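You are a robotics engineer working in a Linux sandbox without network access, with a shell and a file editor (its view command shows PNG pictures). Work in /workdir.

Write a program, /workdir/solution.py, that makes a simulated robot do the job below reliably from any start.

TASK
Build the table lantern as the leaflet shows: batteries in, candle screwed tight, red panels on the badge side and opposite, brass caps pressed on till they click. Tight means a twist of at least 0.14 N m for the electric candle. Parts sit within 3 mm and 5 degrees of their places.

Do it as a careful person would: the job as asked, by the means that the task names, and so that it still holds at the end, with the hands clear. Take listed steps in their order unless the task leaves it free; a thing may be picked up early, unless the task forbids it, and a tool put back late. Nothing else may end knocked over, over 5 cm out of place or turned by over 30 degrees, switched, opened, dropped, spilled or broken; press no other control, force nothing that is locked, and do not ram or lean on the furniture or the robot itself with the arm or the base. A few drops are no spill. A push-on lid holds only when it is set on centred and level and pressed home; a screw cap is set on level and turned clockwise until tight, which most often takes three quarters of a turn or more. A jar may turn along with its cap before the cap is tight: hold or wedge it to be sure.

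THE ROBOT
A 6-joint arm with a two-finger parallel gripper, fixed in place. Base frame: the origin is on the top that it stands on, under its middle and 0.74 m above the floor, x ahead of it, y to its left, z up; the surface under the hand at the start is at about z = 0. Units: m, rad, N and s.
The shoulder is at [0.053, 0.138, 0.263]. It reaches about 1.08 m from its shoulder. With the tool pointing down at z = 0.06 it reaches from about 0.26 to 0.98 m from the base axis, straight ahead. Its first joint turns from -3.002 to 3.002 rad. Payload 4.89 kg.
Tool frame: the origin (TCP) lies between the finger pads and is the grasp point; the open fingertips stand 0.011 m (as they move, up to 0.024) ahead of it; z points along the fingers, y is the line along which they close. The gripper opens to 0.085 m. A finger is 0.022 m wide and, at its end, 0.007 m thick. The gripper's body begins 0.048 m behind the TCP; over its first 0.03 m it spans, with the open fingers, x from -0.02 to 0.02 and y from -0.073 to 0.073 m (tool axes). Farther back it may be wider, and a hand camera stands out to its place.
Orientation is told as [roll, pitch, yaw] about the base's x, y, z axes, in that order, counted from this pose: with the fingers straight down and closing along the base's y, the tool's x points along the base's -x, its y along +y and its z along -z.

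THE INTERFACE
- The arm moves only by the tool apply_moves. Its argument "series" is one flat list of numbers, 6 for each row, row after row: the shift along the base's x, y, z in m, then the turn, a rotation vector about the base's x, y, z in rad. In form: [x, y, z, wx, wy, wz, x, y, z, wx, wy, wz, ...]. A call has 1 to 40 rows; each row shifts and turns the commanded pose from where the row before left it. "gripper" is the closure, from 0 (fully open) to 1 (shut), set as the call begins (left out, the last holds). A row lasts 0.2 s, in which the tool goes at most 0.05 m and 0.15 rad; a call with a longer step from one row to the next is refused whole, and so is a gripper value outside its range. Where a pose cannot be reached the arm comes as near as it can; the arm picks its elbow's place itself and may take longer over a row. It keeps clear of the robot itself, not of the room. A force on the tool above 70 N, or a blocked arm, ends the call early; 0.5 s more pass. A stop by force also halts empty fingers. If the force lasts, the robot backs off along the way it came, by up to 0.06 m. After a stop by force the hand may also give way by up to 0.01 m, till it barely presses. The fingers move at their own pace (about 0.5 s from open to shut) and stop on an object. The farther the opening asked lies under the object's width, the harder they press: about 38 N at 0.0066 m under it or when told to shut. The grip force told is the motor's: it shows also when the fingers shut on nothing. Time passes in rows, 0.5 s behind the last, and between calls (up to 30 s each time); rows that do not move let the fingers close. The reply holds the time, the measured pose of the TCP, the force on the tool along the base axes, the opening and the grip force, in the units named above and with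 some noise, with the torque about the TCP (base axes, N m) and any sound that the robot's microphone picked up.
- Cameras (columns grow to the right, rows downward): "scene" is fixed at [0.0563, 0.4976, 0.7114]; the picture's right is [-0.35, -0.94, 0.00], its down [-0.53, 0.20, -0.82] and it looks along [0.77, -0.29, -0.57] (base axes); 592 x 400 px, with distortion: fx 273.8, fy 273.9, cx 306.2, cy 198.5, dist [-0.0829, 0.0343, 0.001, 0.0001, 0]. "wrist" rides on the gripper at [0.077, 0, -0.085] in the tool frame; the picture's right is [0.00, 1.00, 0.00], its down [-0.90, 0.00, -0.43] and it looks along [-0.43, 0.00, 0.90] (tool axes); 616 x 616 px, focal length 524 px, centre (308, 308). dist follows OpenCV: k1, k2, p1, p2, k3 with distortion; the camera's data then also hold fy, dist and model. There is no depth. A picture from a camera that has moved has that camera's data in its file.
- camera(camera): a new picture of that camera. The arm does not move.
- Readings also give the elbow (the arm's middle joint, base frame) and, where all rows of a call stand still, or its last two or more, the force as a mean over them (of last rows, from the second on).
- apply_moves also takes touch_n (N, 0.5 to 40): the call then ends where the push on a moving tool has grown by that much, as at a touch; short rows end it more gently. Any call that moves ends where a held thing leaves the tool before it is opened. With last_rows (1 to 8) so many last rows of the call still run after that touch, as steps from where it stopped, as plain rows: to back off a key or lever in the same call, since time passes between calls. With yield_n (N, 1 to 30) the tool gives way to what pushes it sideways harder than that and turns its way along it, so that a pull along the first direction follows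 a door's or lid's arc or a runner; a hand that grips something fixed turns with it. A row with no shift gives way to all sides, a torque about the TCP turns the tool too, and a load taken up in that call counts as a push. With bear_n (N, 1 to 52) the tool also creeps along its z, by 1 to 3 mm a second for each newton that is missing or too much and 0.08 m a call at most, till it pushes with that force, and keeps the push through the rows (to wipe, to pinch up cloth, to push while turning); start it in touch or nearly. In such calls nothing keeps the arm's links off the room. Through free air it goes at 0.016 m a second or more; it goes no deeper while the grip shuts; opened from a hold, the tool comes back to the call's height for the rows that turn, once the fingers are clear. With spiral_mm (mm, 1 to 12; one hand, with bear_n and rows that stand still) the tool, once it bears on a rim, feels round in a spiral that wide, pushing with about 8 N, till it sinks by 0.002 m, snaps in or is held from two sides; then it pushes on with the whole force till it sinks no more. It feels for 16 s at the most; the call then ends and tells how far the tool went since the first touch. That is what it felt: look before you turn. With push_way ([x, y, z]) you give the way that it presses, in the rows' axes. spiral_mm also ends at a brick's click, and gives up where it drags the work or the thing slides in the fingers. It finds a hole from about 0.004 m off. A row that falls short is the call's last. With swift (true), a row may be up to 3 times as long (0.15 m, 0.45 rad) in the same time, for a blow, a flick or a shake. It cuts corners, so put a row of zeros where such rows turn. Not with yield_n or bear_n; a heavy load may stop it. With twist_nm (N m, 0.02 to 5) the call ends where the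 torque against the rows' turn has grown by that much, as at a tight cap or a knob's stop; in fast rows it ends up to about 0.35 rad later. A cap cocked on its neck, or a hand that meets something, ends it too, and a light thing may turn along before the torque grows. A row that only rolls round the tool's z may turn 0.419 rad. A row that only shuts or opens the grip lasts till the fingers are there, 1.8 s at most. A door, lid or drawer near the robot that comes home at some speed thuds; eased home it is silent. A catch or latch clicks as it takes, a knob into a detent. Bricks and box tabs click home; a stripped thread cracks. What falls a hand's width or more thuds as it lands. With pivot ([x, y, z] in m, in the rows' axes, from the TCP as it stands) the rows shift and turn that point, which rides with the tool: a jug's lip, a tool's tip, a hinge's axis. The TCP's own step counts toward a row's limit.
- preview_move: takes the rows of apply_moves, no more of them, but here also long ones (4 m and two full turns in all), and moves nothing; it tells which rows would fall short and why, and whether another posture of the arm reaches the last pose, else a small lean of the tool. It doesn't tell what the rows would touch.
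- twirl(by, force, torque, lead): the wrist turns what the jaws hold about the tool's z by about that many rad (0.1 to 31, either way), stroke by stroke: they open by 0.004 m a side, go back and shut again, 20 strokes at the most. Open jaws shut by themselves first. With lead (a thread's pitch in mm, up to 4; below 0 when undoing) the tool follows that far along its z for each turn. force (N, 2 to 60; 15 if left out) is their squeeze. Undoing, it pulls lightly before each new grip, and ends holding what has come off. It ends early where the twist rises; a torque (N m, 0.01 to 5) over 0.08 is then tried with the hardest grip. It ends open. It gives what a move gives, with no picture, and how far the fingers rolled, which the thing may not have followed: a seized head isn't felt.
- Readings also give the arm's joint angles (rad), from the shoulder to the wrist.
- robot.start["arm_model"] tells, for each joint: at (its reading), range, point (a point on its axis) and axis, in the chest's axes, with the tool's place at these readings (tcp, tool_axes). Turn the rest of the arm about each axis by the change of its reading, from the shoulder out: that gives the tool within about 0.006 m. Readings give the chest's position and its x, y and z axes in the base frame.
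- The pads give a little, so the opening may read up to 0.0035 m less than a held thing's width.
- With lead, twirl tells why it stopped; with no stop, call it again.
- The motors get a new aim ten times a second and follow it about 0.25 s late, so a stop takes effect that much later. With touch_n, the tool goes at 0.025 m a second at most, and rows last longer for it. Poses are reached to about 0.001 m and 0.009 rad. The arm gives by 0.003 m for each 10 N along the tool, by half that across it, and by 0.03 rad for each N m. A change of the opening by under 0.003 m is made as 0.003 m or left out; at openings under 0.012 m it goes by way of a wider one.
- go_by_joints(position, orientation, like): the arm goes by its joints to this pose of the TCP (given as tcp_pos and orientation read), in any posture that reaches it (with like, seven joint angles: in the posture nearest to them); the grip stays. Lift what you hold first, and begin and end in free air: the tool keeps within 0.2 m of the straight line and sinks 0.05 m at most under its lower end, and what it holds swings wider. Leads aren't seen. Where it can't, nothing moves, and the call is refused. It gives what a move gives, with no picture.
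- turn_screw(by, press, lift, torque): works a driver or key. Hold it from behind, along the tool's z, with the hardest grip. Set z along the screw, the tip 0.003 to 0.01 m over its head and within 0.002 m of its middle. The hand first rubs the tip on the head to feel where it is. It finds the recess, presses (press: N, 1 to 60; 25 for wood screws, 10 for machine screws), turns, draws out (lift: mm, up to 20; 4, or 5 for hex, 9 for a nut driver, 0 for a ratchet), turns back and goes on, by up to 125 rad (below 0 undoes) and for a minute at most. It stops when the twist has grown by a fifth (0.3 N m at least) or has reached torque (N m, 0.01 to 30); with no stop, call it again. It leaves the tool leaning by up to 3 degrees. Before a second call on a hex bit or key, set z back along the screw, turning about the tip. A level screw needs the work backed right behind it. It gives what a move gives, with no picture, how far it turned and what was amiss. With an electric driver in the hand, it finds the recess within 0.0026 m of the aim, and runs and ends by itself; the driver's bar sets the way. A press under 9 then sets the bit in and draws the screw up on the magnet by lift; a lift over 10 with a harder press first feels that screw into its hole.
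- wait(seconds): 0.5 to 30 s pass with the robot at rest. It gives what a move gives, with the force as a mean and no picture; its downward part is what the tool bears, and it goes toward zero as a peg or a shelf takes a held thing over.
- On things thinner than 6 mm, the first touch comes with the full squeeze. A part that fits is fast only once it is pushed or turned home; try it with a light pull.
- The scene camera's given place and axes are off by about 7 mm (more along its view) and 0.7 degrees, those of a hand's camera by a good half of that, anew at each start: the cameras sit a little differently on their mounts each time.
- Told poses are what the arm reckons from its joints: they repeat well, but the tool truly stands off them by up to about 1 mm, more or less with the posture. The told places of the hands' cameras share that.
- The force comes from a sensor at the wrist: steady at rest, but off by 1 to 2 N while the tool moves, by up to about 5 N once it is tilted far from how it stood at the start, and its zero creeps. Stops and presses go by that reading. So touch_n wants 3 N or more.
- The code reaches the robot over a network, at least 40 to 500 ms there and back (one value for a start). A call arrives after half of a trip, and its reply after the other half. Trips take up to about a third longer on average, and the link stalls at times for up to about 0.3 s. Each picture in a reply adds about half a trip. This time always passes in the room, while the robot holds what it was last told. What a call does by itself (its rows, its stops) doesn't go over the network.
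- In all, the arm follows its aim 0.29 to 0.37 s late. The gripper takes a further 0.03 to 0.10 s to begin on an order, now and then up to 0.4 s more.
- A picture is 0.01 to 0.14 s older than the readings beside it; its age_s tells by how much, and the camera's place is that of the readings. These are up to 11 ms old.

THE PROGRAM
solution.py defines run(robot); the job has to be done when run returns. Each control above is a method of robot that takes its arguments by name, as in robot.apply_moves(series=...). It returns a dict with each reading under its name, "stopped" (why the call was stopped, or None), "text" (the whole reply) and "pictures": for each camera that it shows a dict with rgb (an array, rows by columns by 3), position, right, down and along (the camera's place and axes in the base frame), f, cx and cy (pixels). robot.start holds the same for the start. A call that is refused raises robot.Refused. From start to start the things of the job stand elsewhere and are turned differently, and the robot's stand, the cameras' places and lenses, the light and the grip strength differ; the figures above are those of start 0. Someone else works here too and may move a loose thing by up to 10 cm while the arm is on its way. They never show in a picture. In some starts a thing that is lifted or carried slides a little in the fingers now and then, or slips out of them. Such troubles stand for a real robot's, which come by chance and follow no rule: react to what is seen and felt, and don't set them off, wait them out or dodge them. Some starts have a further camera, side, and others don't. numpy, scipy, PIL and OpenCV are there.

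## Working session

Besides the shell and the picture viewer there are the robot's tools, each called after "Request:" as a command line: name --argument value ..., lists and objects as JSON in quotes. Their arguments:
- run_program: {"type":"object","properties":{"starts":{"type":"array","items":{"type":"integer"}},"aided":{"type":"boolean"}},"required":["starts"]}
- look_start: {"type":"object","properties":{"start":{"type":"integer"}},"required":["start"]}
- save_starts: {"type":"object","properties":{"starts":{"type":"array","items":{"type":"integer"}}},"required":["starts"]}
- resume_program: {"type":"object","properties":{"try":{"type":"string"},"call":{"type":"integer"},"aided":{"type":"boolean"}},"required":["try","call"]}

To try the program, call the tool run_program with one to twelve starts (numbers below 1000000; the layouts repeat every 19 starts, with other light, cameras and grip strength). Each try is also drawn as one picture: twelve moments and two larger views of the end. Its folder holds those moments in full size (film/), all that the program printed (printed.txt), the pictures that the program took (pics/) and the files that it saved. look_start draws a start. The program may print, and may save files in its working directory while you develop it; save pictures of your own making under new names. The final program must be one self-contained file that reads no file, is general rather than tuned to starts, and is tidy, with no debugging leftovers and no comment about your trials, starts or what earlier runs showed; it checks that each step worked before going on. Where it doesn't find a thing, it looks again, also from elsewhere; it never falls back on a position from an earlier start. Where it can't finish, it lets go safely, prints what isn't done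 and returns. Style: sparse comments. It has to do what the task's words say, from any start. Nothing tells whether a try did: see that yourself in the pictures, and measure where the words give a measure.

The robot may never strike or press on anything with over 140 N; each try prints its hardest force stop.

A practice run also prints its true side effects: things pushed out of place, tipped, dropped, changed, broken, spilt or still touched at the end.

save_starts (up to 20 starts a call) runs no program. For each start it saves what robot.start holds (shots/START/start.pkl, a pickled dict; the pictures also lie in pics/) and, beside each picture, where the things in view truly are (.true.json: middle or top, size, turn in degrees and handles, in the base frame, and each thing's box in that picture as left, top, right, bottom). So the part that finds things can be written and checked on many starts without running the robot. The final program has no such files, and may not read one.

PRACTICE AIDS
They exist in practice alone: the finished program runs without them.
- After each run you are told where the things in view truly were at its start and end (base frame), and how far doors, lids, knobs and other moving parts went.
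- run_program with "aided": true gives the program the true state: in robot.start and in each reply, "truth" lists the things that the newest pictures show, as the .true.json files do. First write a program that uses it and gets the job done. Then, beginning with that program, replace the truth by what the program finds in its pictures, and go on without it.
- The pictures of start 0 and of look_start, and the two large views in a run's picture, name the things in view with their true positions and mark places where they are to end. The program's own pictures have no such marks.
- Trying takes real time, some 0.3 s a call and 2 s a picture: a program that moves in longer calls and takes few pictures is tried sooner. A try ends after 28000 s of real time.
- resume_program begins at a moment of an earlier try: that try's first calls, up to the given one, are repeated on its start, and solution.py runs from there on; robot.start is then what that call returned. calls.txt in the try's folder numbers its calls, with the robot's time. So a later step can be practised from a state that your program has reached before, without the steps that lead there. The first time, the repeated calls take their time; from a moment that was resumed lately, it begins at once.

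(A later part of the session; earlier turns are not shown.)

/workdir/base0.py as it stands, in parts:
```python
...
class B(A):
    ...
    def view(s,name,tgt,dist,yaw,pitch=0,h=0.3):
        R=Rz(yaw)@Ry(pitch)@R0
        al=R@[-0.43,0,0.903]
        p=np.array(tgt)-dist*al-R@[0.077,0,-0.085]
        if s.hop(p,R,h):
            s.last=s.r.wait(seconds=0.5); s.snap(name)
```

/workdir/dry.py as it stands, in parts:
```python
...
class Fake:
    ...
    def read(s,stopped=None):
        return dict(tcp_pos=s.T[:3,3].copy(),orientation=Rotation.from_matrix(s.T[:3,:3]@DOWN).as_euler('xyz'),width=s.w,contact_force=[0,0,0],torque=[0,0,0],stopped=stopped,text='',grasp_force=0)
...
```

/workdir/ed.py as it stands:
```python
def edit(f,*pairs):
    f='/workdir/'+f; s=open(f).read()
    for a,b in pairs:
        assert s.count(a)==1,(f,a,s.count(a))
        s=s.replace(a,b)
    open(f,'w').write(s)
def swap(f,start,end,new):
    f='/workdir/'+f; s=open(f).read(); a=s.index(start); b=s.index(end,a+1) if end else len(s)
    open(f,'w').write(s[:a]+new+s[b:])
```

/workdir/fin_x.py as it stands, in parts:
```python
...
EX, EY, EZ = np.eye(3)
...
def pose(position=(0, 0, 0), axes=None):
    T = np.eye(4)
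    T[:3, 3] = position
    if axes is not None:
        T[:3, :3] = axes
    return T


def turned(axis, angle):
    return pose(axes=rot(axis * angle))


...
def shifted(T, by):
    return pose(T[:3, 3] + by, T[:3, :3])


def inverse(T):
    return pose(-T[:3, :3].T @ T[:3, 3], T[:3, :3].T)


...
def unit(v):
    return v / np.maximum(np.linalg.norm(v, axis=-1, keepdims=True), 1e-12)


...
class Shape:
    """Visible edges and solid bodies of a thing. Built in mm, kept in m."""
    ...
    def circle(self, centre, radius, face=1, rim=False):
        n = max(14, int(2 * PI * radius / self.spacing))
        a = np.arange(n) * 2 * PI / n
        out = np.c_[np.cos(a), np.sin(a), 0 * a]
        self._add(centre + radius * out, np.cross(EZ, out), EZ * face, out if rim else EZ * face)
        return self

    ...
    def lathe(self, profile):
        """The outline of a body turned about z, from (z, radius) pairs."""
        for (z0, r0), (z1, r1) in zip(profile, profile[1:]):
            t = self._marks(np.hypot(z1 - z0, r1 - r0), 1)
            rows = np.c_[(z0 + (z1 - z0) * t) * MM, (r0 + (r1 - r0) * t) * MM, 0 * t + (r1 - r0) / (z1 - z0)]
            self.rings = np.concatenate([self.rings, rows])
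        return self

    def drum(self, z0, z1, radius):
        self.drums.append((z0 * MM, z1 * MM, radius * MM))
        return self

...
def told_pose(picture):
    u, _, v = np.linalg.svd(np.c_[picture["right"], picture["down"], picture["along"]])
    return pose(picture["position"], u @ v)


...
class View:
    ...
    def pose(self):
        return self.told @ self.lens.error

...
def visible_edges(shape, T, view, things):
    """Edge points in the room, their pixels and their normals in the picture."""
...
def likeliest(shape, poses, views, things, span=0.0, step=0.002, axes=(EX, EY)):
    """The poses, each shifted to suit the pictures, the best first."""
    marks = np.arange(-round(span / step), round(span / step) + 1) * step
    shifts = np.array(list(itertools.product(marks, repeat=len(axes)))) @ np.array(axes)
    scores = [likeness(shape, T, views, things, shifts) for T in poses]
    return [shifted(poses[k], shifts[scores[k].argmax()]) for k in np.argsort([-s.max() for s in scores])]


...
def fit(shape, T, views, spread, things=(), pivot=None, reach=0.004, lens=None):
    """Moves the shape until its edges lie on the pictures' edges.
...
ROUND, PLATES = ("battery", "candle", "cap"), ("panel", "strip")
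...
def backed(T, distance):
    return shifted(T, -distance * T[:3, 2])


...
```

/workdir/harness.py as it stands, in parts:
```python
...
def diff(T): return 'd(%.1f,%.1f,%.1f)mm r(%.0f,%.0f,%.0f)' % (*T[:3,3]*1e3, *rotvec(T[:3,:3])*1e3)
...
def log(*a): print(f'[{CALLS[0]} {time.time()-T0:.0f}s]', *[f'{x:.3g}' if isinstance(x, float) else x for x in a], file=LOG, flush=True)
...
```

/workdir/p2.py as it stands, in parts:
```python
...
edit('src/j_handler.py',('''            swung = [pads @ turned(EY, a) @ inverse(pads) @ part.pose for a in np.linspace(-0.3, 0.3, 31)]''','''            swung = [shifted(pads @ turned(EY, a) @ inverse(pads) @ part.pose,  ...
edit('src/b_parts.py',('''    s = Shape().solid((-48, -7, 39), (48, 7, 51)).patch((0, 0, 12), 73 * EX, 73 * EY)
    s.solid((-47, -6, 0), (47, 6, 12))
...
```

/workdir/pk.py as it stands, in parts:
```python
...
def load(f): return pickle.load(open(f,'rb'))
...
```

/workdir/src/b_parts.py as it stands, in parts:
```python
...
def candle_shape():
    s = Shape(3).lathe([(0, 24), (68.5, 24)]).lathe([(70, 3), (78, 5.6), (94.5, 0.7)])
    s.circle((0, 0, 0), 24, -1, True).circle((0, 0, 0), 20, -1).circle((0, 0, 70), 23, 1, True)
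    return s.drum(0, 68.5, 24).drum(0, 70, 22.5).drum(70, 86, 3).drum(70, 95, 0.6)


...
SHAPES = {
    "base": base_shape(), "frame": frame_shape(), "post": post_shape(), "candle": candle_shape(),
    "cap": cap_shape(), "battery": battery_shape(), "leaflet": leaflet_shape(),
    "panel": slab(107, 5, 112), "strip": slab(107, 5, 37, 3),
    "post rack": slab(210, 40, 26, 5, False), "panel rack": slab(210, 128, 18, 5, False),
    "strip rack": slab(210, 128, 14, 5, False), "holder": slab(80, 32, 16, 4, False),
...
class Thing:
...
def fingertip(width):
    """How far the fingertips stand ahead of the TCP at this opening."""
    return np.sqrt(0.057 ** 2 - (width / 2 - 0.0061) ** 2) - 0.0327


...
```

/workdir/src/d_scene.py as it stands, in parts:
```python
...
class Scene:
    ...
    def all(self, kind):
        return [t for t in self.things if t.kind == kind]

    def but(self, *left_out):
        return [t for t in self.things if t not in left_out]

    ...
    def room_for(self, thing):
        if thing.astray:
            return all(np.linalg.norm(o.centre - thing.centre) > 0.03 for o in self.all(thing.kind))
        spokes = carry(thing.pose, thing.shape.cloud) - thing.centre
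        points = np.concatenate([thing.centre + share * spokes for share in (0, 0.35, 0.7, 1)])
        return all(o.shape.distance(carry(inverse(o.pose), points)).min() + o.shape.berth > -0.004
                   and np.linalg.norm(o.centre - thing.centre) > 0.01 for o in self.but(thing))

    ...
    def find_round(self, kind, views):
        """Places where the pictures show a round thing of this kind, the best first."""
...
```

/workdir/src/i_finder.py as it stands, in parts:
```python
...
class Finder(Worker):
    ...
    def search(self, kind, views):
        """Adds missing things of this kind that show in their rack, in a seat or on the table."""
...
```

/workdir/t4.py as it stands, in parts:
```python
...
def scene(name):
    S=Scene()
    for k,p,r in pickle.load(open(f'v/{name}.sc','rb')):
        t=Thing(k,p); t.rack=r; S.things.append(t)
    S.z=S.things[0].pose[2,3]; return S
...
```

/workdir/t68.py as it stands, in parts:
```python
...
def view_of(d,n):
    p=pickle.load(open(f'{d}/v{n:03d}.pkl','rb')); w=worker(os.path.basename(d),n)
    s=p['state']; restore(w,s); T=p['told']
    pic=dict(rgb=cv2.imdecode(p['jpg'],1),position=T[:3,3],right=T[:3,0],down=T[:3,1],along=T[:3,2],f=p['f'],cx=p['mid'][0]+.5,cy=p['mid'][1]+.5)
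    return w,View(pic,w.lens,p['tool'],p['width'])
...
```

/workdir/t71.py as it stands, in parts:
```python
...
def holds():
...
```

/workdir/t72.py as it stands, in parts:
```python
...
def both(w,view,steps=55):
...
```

View /workdir/v/a.png

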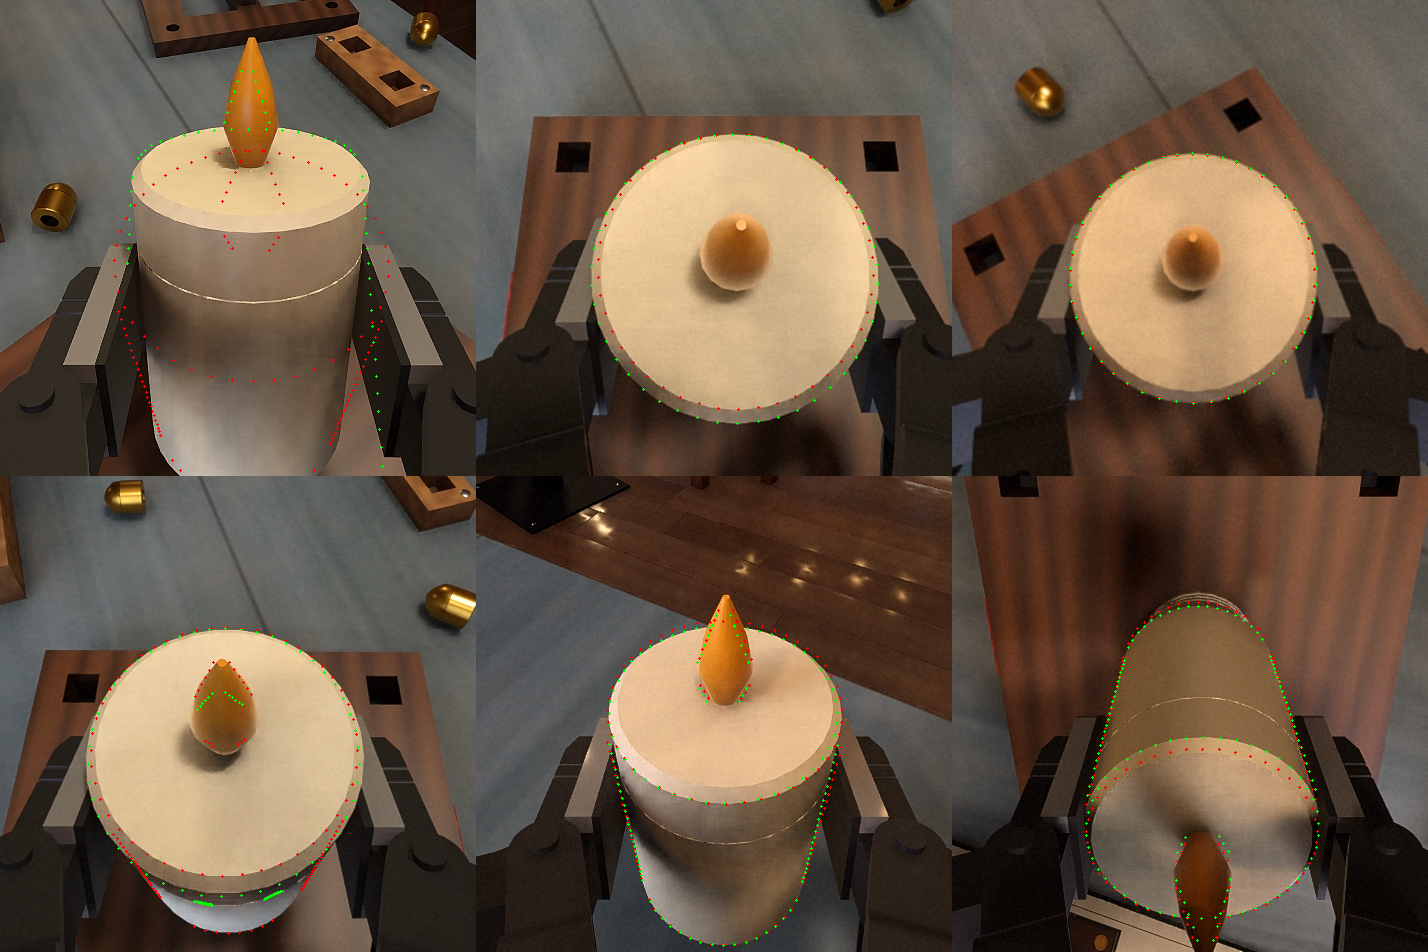

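```bash
cd /workdir && sed -n '/^class Shape/,$p' src/a_geom.py; python3 - <<'E'
import cv2,numpy as np
a=cv2.imread('/workdir/runs/083_start1037/pics/160_wrist.png')[160:616,180:460]
b=cv2.imread('/workdir/runs/083_start1037/pics/153_wrist.png')[160:464,225:412]
cv2.imwrite('/workdir/v/a.png',np.hstack([cv2.resize(a,None,fx=2,fy=2,interpolation=cv2.INTER_CUBIC),cv2.resize(b,None,fx=3,fy=3,interpolation=cv2.INTER_CUBIC)]))
E
```

```text
class Shape:
    """Visible edges and solid bodies of a thing. Built in mm, kept in m."""

    def __init__(self, spacing=4.0, berth=0.0, least=2):
        self.spacing, self.least = spacing, least
        self.berth = berth * MM
        self.edges = np.zeros((0, 4, 3))
        self.rings = np.zeros((0, 3))
        self.boxes = []
        self.drums = []

    def _add(self, points, tangents, face, other):
        rows = np.stack(np.broadcast_arrays(points * MM, tangents, face, other), axis=1)
        self.edges = np.concatenate([self.edges, rows])

    def _marks(self, length, least):
        n = max(least, int(length / self.spacing + 0.37))
        return (np.arange(n) + 0.75) / (n + 0.5)

    def line(self, a, b, face, other=None):
        a, b = np.array(a, float), np.array(b, float)
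        t = self._marks(np.linalg.norm(b - a), self.least)[:, None]
        self._add(a + (b - a) * t, unit(b - a), face, face if other is None else other)
        return self

    def patch(self, centre, u, v):
        """A rectangle with half sides u and v, seen from the side of u x v."""
        c, u, v = (np.array(a, float) for a in (centre, u, v))
        corners = [c - u - v, c + u - v, c + u + v, c - u + v]
        for k in range(4):
            self.line(corners[k - 1], corners[k], unit(np.cross(u, v)))
        return self

    def circle(self, centre, radius, face=1, rim=False):
        n = max(14, int(2 * PI * radius / self.spacing))
        a = np.arange(n) * 2 * PI / n
        out = np.c_[np.cos(a), np.sin(a), 0 * a]
        self._add(centre + radius * out, np.cross(EZ, out), EZ * face, out if rim else EZ * face)
        return self

    def solid(self, low, high):
        self.boxes.append((np.array(low) * MM, np.array(high) * MM))
        return self

    def block(self, low, high, foot=True):
        ends = np.array([low, high], float)
        for k, s, t in itertools.product(range(3), (0, 1), (0, 1)):
            i, j = (k + 1) % 3, (k + 2) % 3
            a, b = ends.copy()
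            a[i] = b[i] = ends[s, i]
            a[j] = b[j] = ends[t, j]
            if foot or b[2] > low[2]:
                self.line(a, b, np.eye(3)[i] * (2 * s - 1), np.eye(3)[j] * (2 * t - 1))
        return self.solid(low, high)

    def lathe(self, profile):
        """The outline of a body turned about z, from (z, radius) pairs."""
        for (z0, r0), (z1, r1) in zip(profile, profile[1:]):
            t = self._marks(np.hypot(z1 - z0, r1 - r0), 1)
            rows = np.c_[(z0 + (z1 - z0) * t) * MM, (r0 + (r1 - r0) * t) * MM, 0 * t + (r1 - r0) / (z1 - z0)]
            self.rings = np.concatenate([self.rings, rows])
        return self

    def drum(self, z0, z1, radius):
        self.drums.append((z0 * MM, z1 * MM, radius * MM))
        return self

    def outline(self, eye):
        """Edge points, their tangents and whether they face the eye."""
        points, tangents = self.edges[:, 0], self.edges[:, 1]
        sight = unit(eye - points)
        a, b = (np.sum(sight * self.edges[:, k], axis=1) for k in (2, 3))
        parts = [(points, tangents, np.maximum(a, b) > 0.06)]
        z, r, slope = self.rings.T
        cosine = (r + slope * (eye[2] - z)) / max(np.hypot(eye[0], eye[1]), 1e-6)
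        for side in (-1, 1):
            angle = heading(eye) + side * np.arccos(np.clip(cosine, -1, 1))
            rim = np.c_[r * np.cos(angle), r * np.sin(angle), z]
            normal = np.c_[np.cos(angle), np.sin(angle), -slope]
            parts.append((rim, unit(np.cross(eye - rim, normal)), np.abs(cosine) < 0.98))
        return [np.concatenate(p) for p in zip(*parts)]

    def hides(self, eye, points, grow):
        """Which points lie behind the bodies, each grown by that much."""
        ray = points - eye
        ray = np.where(np.abs(ray) < 1e-9, 1e-9, ray)
        hidden = np.zeros(len(points), bool)
        for low, high in self.boxes:
            a, b = (low - grow - eye) / ray, (high + grow - eye) / ray
            enter, leave = np.minimum(a, b).max(1), np.maximum(a, b).min(1)
            hidden |= (enter < leave) & (enter < 1) & (leave > 0)
        for z0, z1, radius in self.drums:
            a, b = (z0 - grow - eye[2]) / ray[:, 2], (z1 + grow - eye[2]) / ray[:, 2]
            square = np.sum(ray[:, :2] ** 2, axis=1)
            middle = -(ray[:, :2] @ eye[:2]) / square
            half = np.sqrt(np.maximum(middle ** 2 - (eye[:2] @ eye[:2] - (radius + grow) ** 2) / square, 0))
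            enter = np.maximum(np.minimum(a, b), middle - half)
            leave = np.minimum(np.maximum(a, b), middle + half)
            hidden |= (enter < leave) & (enter < 1) & (leave > 0)
        return hidden

    def distance(self, points):
        """Signed distance of points from the bodies."""
        gaps = [np.maximum(low - points, points - high) for low, high in self.boxes]
        for z0, z1, radius in self.drums:
            gaps.append(np.c_[np.hypot(points[:, 0], points[:, 1]) - radius,
                              np.maximum(z0 - points[:, 2], points[:, 2] - z1)])
        each = [np.linalg.norm(np.maximum(g, 0), axis=1) + np.minimum(g.max(1), 0) for g in gaps]
        return np.min(each, axis=0) - self.berth

    def bounds(self):
        ends = [e for box in self.boxes for e in box]
        ends += [e for z0, z1, r in self.drums for e in ((-r, -r, z0), (r, r, z1))]
        return np.min(ends, axis=0), np.max(ends, axis=0)

    def radius(self):
        return np.linalg.norm(self.bounds[1] - self.bounds[0]) / 2

    def cloud(self):
        """Points spread over the bodies."""
        points = []
        for low, high in self.boxes:
            points += itertools.product(*[np.linspace(a, b, 2 + int((b - a) / 0.018)) for a, b in zip(low, high)])
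        for z0, z1, r in self.drums:
            points += [(r * np.cos(a), r * np.sin(a), z) for a in np.arange(8) * PI / 4 for z in np.linspace(z0, z1, 3)]
        return np.array(points)
```

View /workdir/v/a.png

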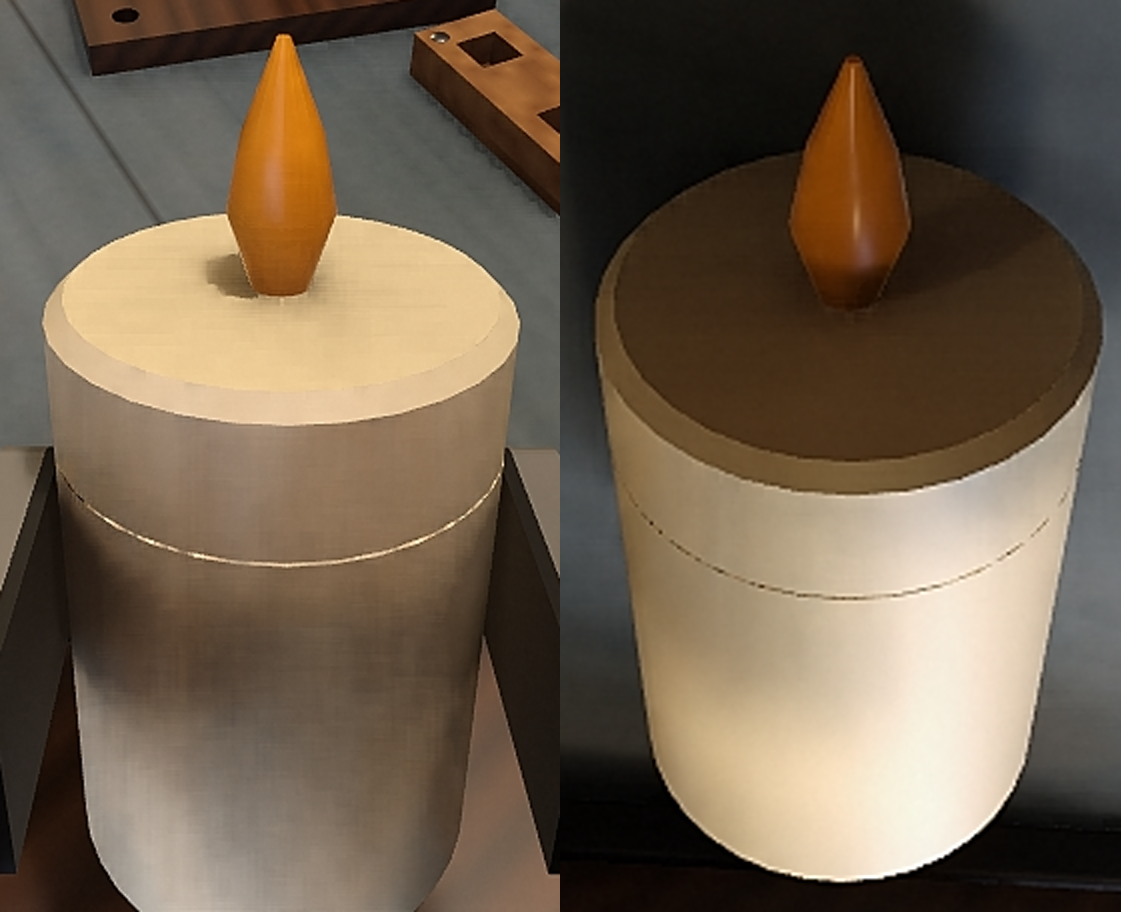

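```bash
cd /workdir && cat > t74.py <<'E'
from t72 import *
def shape(p):
    s = Shape(3).lathe([(0, 24), (p['zc'], 24)]).circle((0, 0, 0), 24, -1, True).circle((0, 0, 0), 20, -1)
    s.circle((0,0,p['zs']),24,0,True).circle((0,0,p['zc']),24,1,True).circle((0,0,p['zt']),p['rt'])
    s.spacing=1.5
    s.lathe([(p['zt'], p['r0']), (p['z1'], p['r1']), (p['z2'],p['r2']), (p['z3'], p['r3'])]).circle((0,0,p['z3']),p['r3'])
    return s.drum(0, p['zc'], 24).drum(0, p['zt'], p['rt']).drum(70, 86, 2.4).drum(70, 95, 0.5)
P=dict(zc=68,zs=52,zt=70,rt=22,r0=2.5,z1=78,r1=5.5,z2=86,r2=4,z3=96,r3=.6)
def cviews():
    for d in sorted(glob.glob('runs/0[5-8]*')):
        if not os.path.exists(d+'/log.txt'): continue
        kind=None
        for l in open(d+'/log.txt'):
            m=re.search(r'TAKE (\w+)',l)
            if m: kind=m[1]
            if ('  hold ' in l or ' confirm ' in l) and kind=='candle':
                n=int(l[1:].split()[0])
                if os.path.exists(f'{d}/v{n:03d}.pkl'):
                    w,v=view_of(d,n); c=w.scene.all('candle')[0]; yield d[5:]+f':{n}',w,v,c
if __name__=='__main__':
    V=[]
    for name,w,v,c in cviews():
        f=fit(shape(P),c.pose,[v],(.002,.002,.002,.03,.03,.03),w.scene.but(c),reach=.002)
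        if f.score>.4: V.append([v,w.scene.but(c),f.pose])
    V=V[::2]; print(len(V))
    def total(p,keep=False):
        s=shape(p); fs=[fit(s,T,[v],(.002,.002,.002,.03,.03,.03),o,reach=.0007) for v,o,T in V]
        if keep:
            for x,f in zip(V,fs): x[2]=f.pose
        return sum(f.score*f.count for f in fs)/sum(f.count for f in fs)
    best=total(P,True); print(best)
    for st in (1,.5,.25):
        for k in P:
            h=st*(1 if k[0]=='z' else .4)
            for sg in (1,-1):
                while True:
                    q={**P,k:P[k]+sg*h}; t=total(q)
                    if t<=best: break
                    P=q; best=total(P,True)
        print(best,P,flush=True)
E
time python3 t74.py
```

```text
40
0.6758343171850263
0.7307672321705302 {'zc': 68, 'zs': 54, 'zt': 70, 'rt': 22, 'r0': 2.9, 'z1': 78, 'r1': 5.5, 'z2': 85, 'r2': 4, 'z3': 95, 'r3': 0.6}
0.7424548672612713 {'zc': 68, 'zs': 53.5, 'zt': 70, 'rt': 22, 'r0': 3.1, 'z1': 78, 'r1': 5.5, 'z2': 85.5, 'r2': 4, 'z3': 95, 'r3': 0.6}
0.7428994222816991 {'zc': 68, 'zs': 53.5, 'zt': 70, 'rt': 22, 'r0': 3.1, 'z1': 78, 'r1': 5.4, 'z2': 85.5, 'r2': 4, 'z3': 95, 'r3': 0.6}
real	0m41.435s
user	0m40.856s
sys	0m0.675s
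```

```bash
cd /workdir && cp -r src src_bak_084 && python3 - <<'E'
from ed import edit
edit('src/b_parts.py',('''    s = Shape(3).lathe([(0, 24), (68.5, 24)]).lathe([(70, 3), (78, 5.6), (94.5, 0.7)])
    s.circle((0, 0, 0), 24, -1, True).circle((0, 0, 0), 20, -1).circle((0, 0, 70), 23, 1, True)
    return s.drum(0, 68.5, 24).drum(0, 70, 22.5).drum(70, 86, 3).drum(70, 95, 0.6)
''','''    s = Shape(3).lathe([(0, 24), (68, 24)]).circle((0, 0, 0), 24, -1, True).circle((0, 0, 0), 20, -1)
    s.circle((0, 0, 53.6), 24, 0, True).circle((0, 0, 68), 24, 1, True).circle((0, 0, 70), 22)
    s.spacing = 1.5
    s.lathe([(70, 3), (78, 5.5), (85.5, 4), (95, 0.6)]).circle((0, 0, 95), 0.6)
    return s.drum(0, 68, 24).drum(0, 70, 22).drum(70, 86, 3).drum(70, 95, 0.6)
'''))
E
cat > t75.py <<'E'
from t74 import *
def bad():
    w,v=view_of('runs/084_start1037',137)
    f='runs/083_start1037/pics/160_wrist'; j=json.load(open(f+'.json')); j['rgb']=cv2.imread(f+'.png')[...,::-1]
    tool=told_pose(j)@inverse(v.told)@v.tool
    return w,View(j,w.lens,tool,.048)
def wide(w,view,da=.04,steps=28,step=.001):
    part,tool,others=w.held,view.tool,w.scene.but(w.held)
    part.pose=tool@w.hold
    pads = backed(tool, 0.01 - fingertip(w.held_width))
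    swung = [shifted(pads @ turned(EY, da * k) @ inverse(pads) @ part.pose, -0.008 * EZ) for k in range(-steps, steps + 1)]
    return max((fit(part.shape, T, [view], (0.001, 0.0005, 0.001, 0.004, 0.02, 0.004), others, pads, 0.002)
                for T in likeliest(part.shape, swung, [view], others, 0.012, step, [EZ,unit(np.cross(EZ,tool[:3,1]))])[:4]), key=lambda f: f.support)
if __name__=='__main__':
    ims=[]
    for w,v in [bad()]+[view_of('runs/'+d,n) for d,n in (('053_start180',133),('055_start189',155),('054_start186',132),('084_start1018',147),('084_start1018',171))]:
        f,s,pads=both(w,v); t=time.time(); x=wide(w,v); t=time.time()-t
        print(*[f'{diff(inverse(pads)@g.pose@inverse(w.held.pose)@pads)} {g.score:.2f} {g.count} |' for g in (f,s,x)],round(t,1))
        im=np.ascontiguousarray(v.rgb[...,::-1])
        for T,c in((f.pose,(0,0,255)),(x.pose,(0,255,0))):
            for u in visible_edges(w.held.shape,T,v,[])[1]: cv2.circle(im,tuple(np.round(u).astype(int)),1,c,-1)
        ims.append(im[140:,70:546])
    cv2.imwrite('v/a.png',np.vstack([np.hstack(ims[:3]),np.hstack(ims[3:])]))
E
python3 t75.py
```

```text
d(0.3,-0.2,0.0)mm r(-0,-23,-0) 0.05 208 | d(6.3,0.3,-1.3)mm r(-0,-961,4) 0.27 109 | d(2.6,0.1,11.7)mm r(0,-392,3) 0.76 196 | 0.4
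d(1.1,-0.1,-1.3)mm r(-2,1,-2) 0.78 120 | d(1.1,-0.1,-1.4)mm r(-2,-1,-2) 0.80 120 | d(1.1,-0.1,-1.4)mm r(-2,-2,-2) 0.80 120 | 0.4
d(1.1,-0.2,-0.6)mm r(-2,-1,-2) 0.73 120 | d(1.1,-0.2,-0.8)mm r(-2,-2,-2) 0.74 120 | d(1.2,-0.2,-0.7)mm r(-2,-0,-2) 0.74 120 | 0.4
d(-1.6,-0.3,-1.0)mm r(2,-18,3) 0.78 205 | d(-1.6,-0.3,-1.0)mm r(2,-18,3) 0.79 205 | d(-1.6,-0.3,-1.1)mm r(2,-19,3) 0.79 205 | 0.4
d(1.1,0.1,0.2)mm r(-3,-15,-8) 0.39 222 | d(-0.4,0.5,3.0)mm r(-0,-66,-1) 0.78 225 | d(-0.4,0.5,3.1)mm r(-0,-66,-1) 0.78 225 | 0.4
d(-0.2,-0.1,0.0)mm r(-0,-3,-0) 0.73 201 | d(-0.2,-0.1,0.1)mm r(-0,-3,-0) 0.74 201 | d(-0.2,-0.1,0.1)mm r(-0,-4,0) 0.74 201 | 0.4
```

View /workdir/v/a.png

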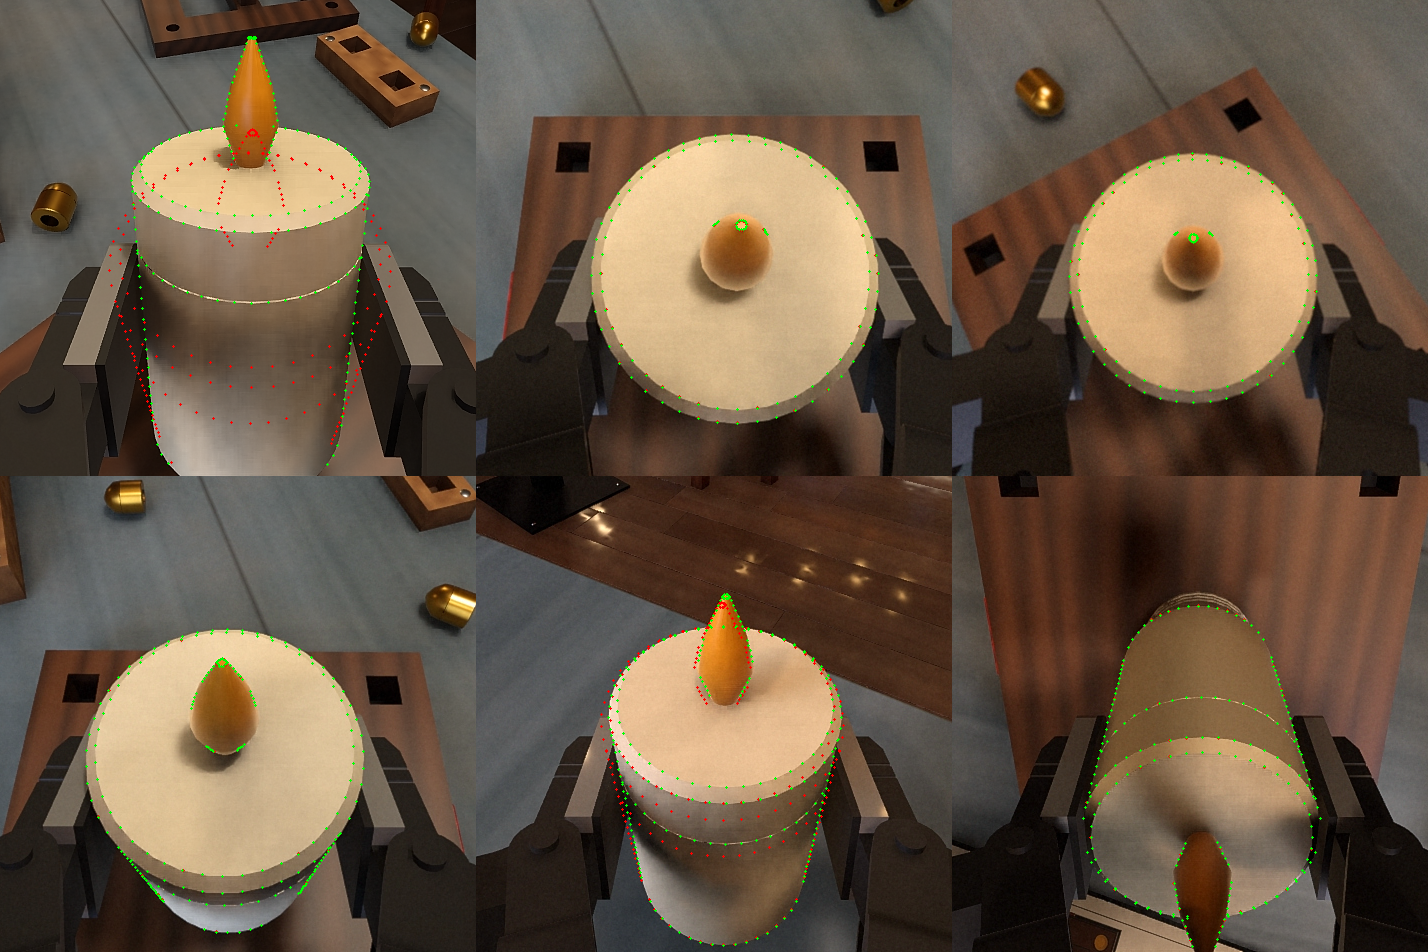

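```bash
cd /workdir && cat > t76.py <<'E'
from t74 import *
NEW=SHAPES['candle']
s = Shape(3).lathe([(0, 24), (68.5, 24)]).lathe([(70, 3), (78, 5.6), (94.5, 0.7)])
s.circle((0, 0, 0), 24, -1, True).circle((0, 0, 0), 20, -1).circle((0, 0, 70), 23, 1, True)
OLD=s.drum(0, 68.5, 24).drum(0, 70, 22.5).drum(70, 86, 3).drum(70, 95, 0.6)
def one(d):
    L=open(d+'/log.txt').read().splitlines()
    h=[l for l in L if 'hint candle' in l]; tk=[k for k,l in enumerate(L) if 'TAKE candle' in l]
    if not h or not tk or 'confirm' not in L[tk[0]+1]: return
    nh=int(h[0][1:].split()[0]); nc=int(L[tk[0]+1][1:].split()[0])
    ns=sorted(int(f[-7:-4]) for f in glob.glob(d+'/v???.pkl')); ns=[n for n in ns if n<=nh]
    if len(ns)<10: return
    w,_=view_of(d,ns[-1]); vs=[view_of(d,n)[1] for n in ns]
    for v in vs: v.lens=w.lens
    w2,vc=view_of(d,nc); c=w2.scene.all('candle')[0]
    out=d[5:]+(' up ' if c.upright else ' ly ')
    for sh in (OLD,NEW):
        SHAPES['candle']=sh
        for views in (vs[:10],vs[-2:]):
            fs=w.scene.find_round('candle',views); ok=lambda f:np.linalg.norm((f.pose-c.pose)[:3,3])<.01 and f.pose[:3,2]@c.pose[:3,2]>.95
            out+=' %.2f/%.2f'%(max([f.score for f in fs if ok(f)],default=0),max([f.score for f in fs if not ok(f) and w.scene.room_for(Thing('candle',f.pose))],default=0))
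        out+=' %.2f |'%fit(sh,c.pose,[vc],(.004,.004,0,0,0,0 if c.upright else .1),w2.scene.but(c)).score
    return out
if __name__=='__main__':
    with Pool(2) as p:
        for r in p.map(one,[d for d in sorted(glob.glob('runs/0[5-8]*')) if os.path.exists(d+'/log.txt')]):
            if r: print(r)
E
time python3 t76.py
```

```text
052_start171 ly  0.76/0.68 0.74/0.54 0.74 | 0.71/0.55 0.78/0.44 0.77 |
052_start172 ly  0.79/0.68 0.73/0.53 0.60 | 0.67/0.45 0.62/0.40 0.67 |
052_start173 ly  0.79/0.71 0.72/0.53 0.66 | 0.70/0.50 0.73/0.40 0.68 |
052_start174 ly  0.81/0.73 0.75/0.57 0.70 | 0.71/0.51 0.76/0.40 0.77 |
052_start175 ly  0.82/0.67 0.77/0.53 0.67 | 0.68/0.51 0.67/0.45 0.73 |
052_start176 ly  0.79/0.68 0.83/0.67 0.62 | 0.70/0.51 0.76/0.48 0.62 |
053_start177 ly  0.79/0.67 0.80/0.60 0.68 | 0.71/0.53 0.78/0.41 0.76 |
053_start178 ly  0.78/0.67 0.84/0.68 0.58 | 0.65/0.49 0.72/0.48 0.69 |
053_start179 ly  0.78/0.69 0.79/0.59 0.55 | 0.66/0.47 0.78/0.41 0.61 |
053_start180 ly  0.82/0.69 0.75/0.52 0.63 | 0.68/0.45 0.74/0.49 0.67 |
053_start181 ly  0.84/0.65 0.80/0.69 0.60 | 0.71/0.53 0.79/0.49 0.74 |
053_start182 ly  0.75/0.66 0.74/0.56 0.62 | 0.67/0.49 0.71/0.43 0.72 |
054_start183 ly  0.80/0.66 0.74/0.52 0.61 | 0.64/0.50 0.72/0.55 0.70 |
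054_start184 ly  0.80/0.71 0.74/0.64 0.56 | 0.65/0.48 0.70/0.42 0.53 |
054_start185 ly  0.76/0.67 0.89/0.66 0.71 | 0.72/0.38 0.81/0.45 0.74 |
054_start186 ly  0.82/0.71 0.78/0.50 0.63 | 0.70/0.45 0.69/0.43 0.71 |
054_start187 ly  0.88/0.72 0.69/0.50 0.62 | 0.72/0.48 0.66/0.36 0.71 |
054_start188 ly  0.79/0.59 0.67/0.47 0.01 | 0.65/0.50 0.67/0.41 0.01 |
055_start189 ly  0.76/0.69 0.76/0.61 0.50 | 0.63/0.49 0.72/0.43 0.55 |
055_start190 ly  0.72/0.65 0.72/0.33 0.75 | 0.65/0.40 0.69/0.14 0.76 |
055_start191 ly  0.81/0.69 0.76/0.54 0.63 | 0.70/0.48 0.70/0.40 0.68 |
055_start192 ly  0.76/0.70 0.73/0.53 0.58 | 0.64/0.47 0.68/0.34 0.64 |
055_start202 ly  0.83/0.68 0.76/0.50 0.60 | 0.71/0.53 0.76/0.56 0.76 |
055_start203 ly  0.78/0.68 0.72/0.61 0.52 | 0.63/0.47 0.67/0.42 0.59 |
058_start1011 ly  0.78/0.62 0.77/0.54 0.64 | 0.63/0.48 0.63/0.44 0.66 |
058_start190 ly  0.69/0.63 0.69/0.31 0.75 | 0.64/0.39 0.70/0.41 0.75 |
058_start202 ly  0.86/0.69 0.72/0.50 0.73 | 0.73/0.53 0.76/0.55 0.85 |
084_start1018 ly  0.80/0.67 0.74/0.60 0.62 | 0.73/0.50 0.73/0.19 0.78 |
084_start1037 ly  0.80/0.66 0.75/0.22 0.64 | 0.73/0.51 0.79/0.17 0.81 |
real	4m48.545s
user	9m14.562s
sys	0m2.143s
```

```bash
cd /workdir && cat > t77.py <<'E'
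from t72 import *
def wide(w,view,f):
    part,tool,others=w.held,view.tool,w.scene.but(w.held)
    pads = backed(tool, 0.01 - fingertip(w.held_width)); steps=15 if f.score>.15 else 55
    swung = [shifted(pads @ turned(EY, .02 * k) @ inverse(pads) @ part.pose, -0.008 * EZ) for k in range(-steps, steps + 1)]
    return max((fit(part.shape, T, [view], (0.001, 0.0005, 0.001, 0.004, 0.02, 0.004), others, pads, 0.002)
                for T in likeliest(part.shape, swung, [view], others, 0.012, .001, [EZ,np.cross(EZ,tool[:3,1])])[:4]), key=lambda f: f.support)
def one(a):
    d,n,kind=a
    if kind=='cap': return
    w,v=view_of(d,n); tr=pickle.load(open(f'{d}/v{n:03d}.pkl','rb'))['truth'] or []
    if not w.held: return
    tr=tr['things'] if isinstance(tr,dict) else tr
    f,_,pads=both(w,v,0); s=wide(w,v,f)
    if s.support<f.support+.4: return (kind,f.score)
    c=[t for t in tr if w.held.kind in t['name'] and 'centre' in t]
    t=min(c,key=lambda t:np.linalg.norm(w.held.centre-t['centre']),default=dict(centre=w.held.centre,tilt=None))
    e=lambda T:(Thing(kind,T).centre-t['centre'])*1e3
    tl=lambda T:np.degrees(np.arccos(T[2,2]))
    return f"{d[5:]} {n} {kind} truth tilt {t['tilt']} | found {e(f.pose).round(1)} {tl(f.pose):.1f} {f.score:.2f}/{f.count} | slid {e(s.pose).round(1)} {tl(s.pose):.1f} {s.score:.2f}/{s.count} {s.support-f.support:.2f}"
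if __name__=='__main__':
    with Pool(2) as p: R=p.map(one,list(holds()))
    for r in R:
        if isinstance(r,str): print(r)
    for k in ROUND[:2]: print(k,np.percentile([r[1] for r in R if isinstance(r,tuple) and r[0]==k],[0,5,50,100]))
E
time python3 t77.py
```

```text
052_start171 166 candle truth tilt None | found [ 0.4  0.3 -0.2] 0.8 0.73/107 | slid [ 0.6  0.6 -0.3] 0.4 0.78/107 0.50
052_start172 135 battery truth tilt 90 | found [-0.2 -0.   0.2] 89.6 0.59/109 | slid [-1.3 -1.7 -2.2] 91.6 0.65/109 0.59
052_start174 100 battery truth tilt 0 | found [ 0.1 -0.4 -0.6] 0.2 0.61/108 | slid [-1.5 -0.1 -3.1] 1.1 0.66/108 0.46
052_start174 154 candle truth tilt None | found [ 0.4  0.1 -0.7] 0.5 0.46/149 | slid [-0.2  0.  -1.3] 0.5 0.73/154 3.32
053_start179 149 battery truth tilt 0 | found [ 0.1 -0.5 -0.5] 0.3 0.59/103 | slid [ 0.4 -0.8 -1.4] 0.7 0.63/103 0.42
054_start185 120 battery truth tilt 0 | found [ 0.4 -1.1  0.1] 0.1 0.63/107 | slid [ 0.7 -2.1 -1.6] 0.7 0.68/108 0.47
054_start187 80 battery truth tilt 0 | found [-0.7  0.1 -0.6] 0.1 0.62/100 | slid [ 0.6  0.6 -2.5] 1.0 0.65/109 0.43
054_start187 108 battery truth tilt 0 | found [-0.1  0.4  0.2] 0.3 0.59/106 | slid [ 1.6  1.2 -2.6] 1.5 0.64/109 0.56
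055_start190 185 candle truth tilt None | found [-0.1  0.1 -0.6] 0.7 0.64/119 | slid [ 0.   0.5 -0.7] 0.3 0.68/119 0.48
055_start203 98 battery truth tilt 0 | found [ 1.  -0.5  1. ] 0.3 0.65/106 | slid [ 1.6 -0.9 -0.2] 0.7 0.70/107 0.48
058_start190 121 battery truth tilt 0 | found [-0.8 -1.1  5.7] 2.4 0.37/101 | slid [ 1.4  1.6 -3.2] 1.7 0.58/97 2.10
058_start190 124 battery truth tilt 0 | found [-0.1 -0.4  5.4] 0.5 0.32/82 | slid [ 1.2  1.4 -2.8] 2.4 0.57/83 2.30
058_start190 126 battery truth tilt 1 | found [ 0.1 -1.   5.3] 0.7 0.31/88 | slid [ 1.7  1.3 -3.5] 2.1 0.57/87 2.47
058_start190 128 battery truth tilt 1 | found [-0.7  0.2  5.3] 0.3 0.38/83 | slid [ 1.4  1.9 -3.4] 2.2 0.57/87 1.81
084_start1018 141 candle truth tilt None | found [0.5 1.2 2. ] 1.6 0.35/223 | slid [ 1.6  3.5 -0.4] 4.8 0.77/225 6.34
084_start1018 147 candle truth tilt None | found [-0.3  0.5  1. ] 1.0 0.39/222 | slid [-1.2  2.9 -1.3] 3.8 0.78/225 5.81
084_start1037 112 battery truth tilt 0 | found [0.4 0.1 0.2] 0.3 0.61/81 | slid [-0.4 -0.3 -1. ] 0.3 0.66/85 0.49
battery [0.5381 0.5636 0.6571 0.754 ]
candle [0.6319 0.6778 0.7498 0.8531]
real	0m18.633s
user	0m30.062s
sys	0m1.003s
```

```bash
cd /workdir && for d in runs/05[0-8]_* runs/084*; do [ -f $d/log.txt ] && awk -v d=${d#runs/} '/TAKE candle/{c=1} c&&/lower|spiral|push/{s=s" "$3 $4} /SCREW/{t=$4;c=0} END{if(t)print d,t,s}' $d/log.txt; done | cut -c1-170; grep -A22 "TAKE battery" runs/058_start190/log.txt | sed -n 20,60p | cut -c1-110
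```

```text
052_start171 12.4  lowerd(0.6,-0.4,1.9)mm
052_start172 12.4  lowerd(-0.1,0.6,12.3)mm spirald(-0.6,-0.2,-1.6)mm
052_start173 12.4  lowerd(-0.6,-0.0,15.1)mm spirald(0.3,-0.1,1.0)mm
052_start174 12.4  lowerd(-0.1,-0.5,1.6)mm
052_start175 12.4  lowerd(0.4,1.0,15.4)mm spirald(-0.9,0.8,0.6)mm
052_start176 12.5  lowerd(-0.3,0.9,14.9)mm spirald(-0.2,-0.3,0.5)mm
053_start177 12.3  lowerd(0.3,-1.0,15.8)mm spirald(-1.9,-0.3,0.6)mm
053_start178 12.4  lowerd(1.6,0.1,12.7)mm spirald(0.2,0.2,-1.2)mm
053_start179 12.4  lowerd(-0.2,0.2,13.4)mm spirald(-0.5,0.2,-1.3)mm
053_start180 12.4  lowerd(0.2,-1.0,11.3)mm spirald(-0.5,-0.5,-2.4)mm
053_start181 12.4  lowerd(0.8,0.1,16.1)mm spirald(-3.1,0.8,1.9)mm
053_start182 12.4  lowerd(-0.1,0.1,1.7)mm
054_start183 12.4  lowerd(-0.6,0.9,16.0)mm spirald(-3.5,0.5,2.0)mm
054_start184 12.4  lowerd(-1.2,-0.5,15.2)mm spirald(-1.4,0.5,0.6)mm
054_start185 12.4  lowerd(0.0,1.3,13.7)mm spirald(0.3,-0.3,-0.4)mm
054_start186 12.4  lowerd(-0.5,0.0,1.6)mm
054_start187 12.4  lowerd(0.2,0.0,1.6)mm
054_start188 12.4  lowerd(-0.2,-1.1,15.3)mm spirald(-1.5,0.2,0.6)mm
055_start189 12.4  lowerd(-0.4,-0.4,16.7)mm spirald(-4.8,0.1,2.4)mm
055_start190 12.4  lowerd(-0.2,0.5,13.6)mm spirald(-0.6,0.6,-0.4)mm
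055_start191 12.5  lowerd(-0.4,-1.1,1.7)mm
055_start192 12.5  lowerd(-0.1,0.1,2.5)mm
055_start202 12.5  lowerd(0.8,-1.1,12.1)mm spirald(-0.5,-0.4,-1.9)mm
055_start203 12.4  lowerd(0.1,0.5,2.6)mm
058_start1011 12.4  lowerd(-0.6,-0.4,1.9)mm
058_start190 12.4  lowerd(0.6,0.7,2.1)mm
058_start202 12.4  lowerd(0.0,0.3,13.5)mm spirald(-1.6,-1.0,-0.1)mm
084_start1018 12.4  lowerd(-0.1,-0.1,1.3)mm
084_start1037 12.4  lowerd(-0.2,0.3,1.5)mm
[118 322s] PUT 1 [-0.12  0.38  2.18  2.56  1.57 -0.9 ]
[121 327s]   TRUE [-0.1 -0.5 -5.8] tilt 0
[121 327s]   hold d(1.1,-0.5,0.1)mm r(-1,37,0) 0.388 101
[121 327s]   lantern d(-0.0,0.2,0.2)mm r(0,0,-0) 0.832 212
[122 329s]   lower d(0.4,0.4,19.3)mm r(2,5,3) [ 0.4 -0.1 -1.9]
[124 331s]   TRUE [-0.3 -1.1 -5.5] tilt 0
[124 331s]   hold d(1.3,-0.8,0.1)mm r(0,2,0) 0.308 82
[124 331s]   lantern d(0.1,0.5,0.1)mm r(0,0,3) 0.836 199
[126 333s]   TRUE [-0.7 -0.2 -5.4] tilt 1
[126 333s]   hold d(1.2,-0.4,0.1)mm r(-1,1,0) 0.322 88
[126 333s]   lantern d(-0.4,1.0,0.0)mm r(0,0,5) 0.843 200
[128 335s]   TRUE [-0.5 -0.6 -5.4] tilt 1
[128 335s]   hold d(1.1,0.6,0.1)mm r(-1,-0,-0) 0.381 84
[128 335s]   lantern d(0.1,0.6,0.1)mm r(0,0,5) 0.845 201
[129 336s]   lower d(0.4,-0.1,18.9)mm r(-1,1,5) [ 0.4  0.6 -1.4]
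[130 355s]   spiral d(1.6,0.3,10.2)mm r(-3,3,26) [-1.2 -2.6  7.7]
[131 356s]     push [0.91 1.2  9.91] [ 0.   0.5 12.5]
[132 357s]     push [0.71 1.1  7.51] [-0.2  0.4 13.5]
[133 358s]     push [0.51 0.7  4.91] [ 1.1  2.9 13.1]
[134 359s]     push [0.41 0.5  4.01] [ 1.3  2.9 14.6]
--
[144 372s] TAKE battery (489.4,205.6,-0.3) yaw 0.0 tilt 0.0 0.0461 [0.16 0.45 2.24 2.68 1.57 0.16]
[147 375s]   confirm d(0.4,0.2,0.0)mm r(0,0,0) 0.72 122
[149 378s]   gripped 0.0137 d(-0.1,0.3,-0.7)mm r(0,0,5) [-0.4  0.   0. ] 37.5
[150 380s] PUT 0 [-0.15  0.35  2.23  2.58  1.57 -0.94]
[153 387s]   true [0.3 0.  0.9] tilt 0
[153 387s]   hold d(-0.5,0.2,0.1)mm r(2,8,-0) 0.583 106
[153 387s]   lantern d(-0.1,0.4,0.1)mm r(0,0,0) 0.814 170
[154 389s]   lower d(0.5,-0.0,14.2)mm r(5,1,0) [-1.8  1.1  8.9]
[155 390s]     push [ 0.12  0.29 12.79] [-1.9  1.  11.4]
[156 391s]     push [ 0.42 -0.11 11.49] [-1.6  3.2 12.6]
[157 393s]     push [ 0.22 -0.21  8.79] [-0.7  2.6 12.4]
[158 394s]     push [ 0.02 -0.11  6.69] [-0.3  2.4 12.5]
[159 395s]     push [0.12 0.29 3.29] [-0.3  1.3 12.1]
[160 396s]     push [0.12 0.19 1.09] [-0.5  1.6 12.4]
[161 397s]     push [ 0.12 -0.01 -0.11] [-1.1  2.2 15.4]
[167 404s]   lantern d(-0.1,0.1,-0.1)mm r(0,0,0) 0.732 394
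[168 406s] PRESS battery 0 0.497
[169 408s]     push [0.23 0.42 0.2 ] [-1.9  1.5  5.5]
[170 409s]   pressed True 0.195
[171 410s] TAKE candle (642.5,8.7,23.7) yaw -6.5 tilt 90.0 0.5 [-0.19  1.08  1.01  1.31  1.62 -0.05]
```

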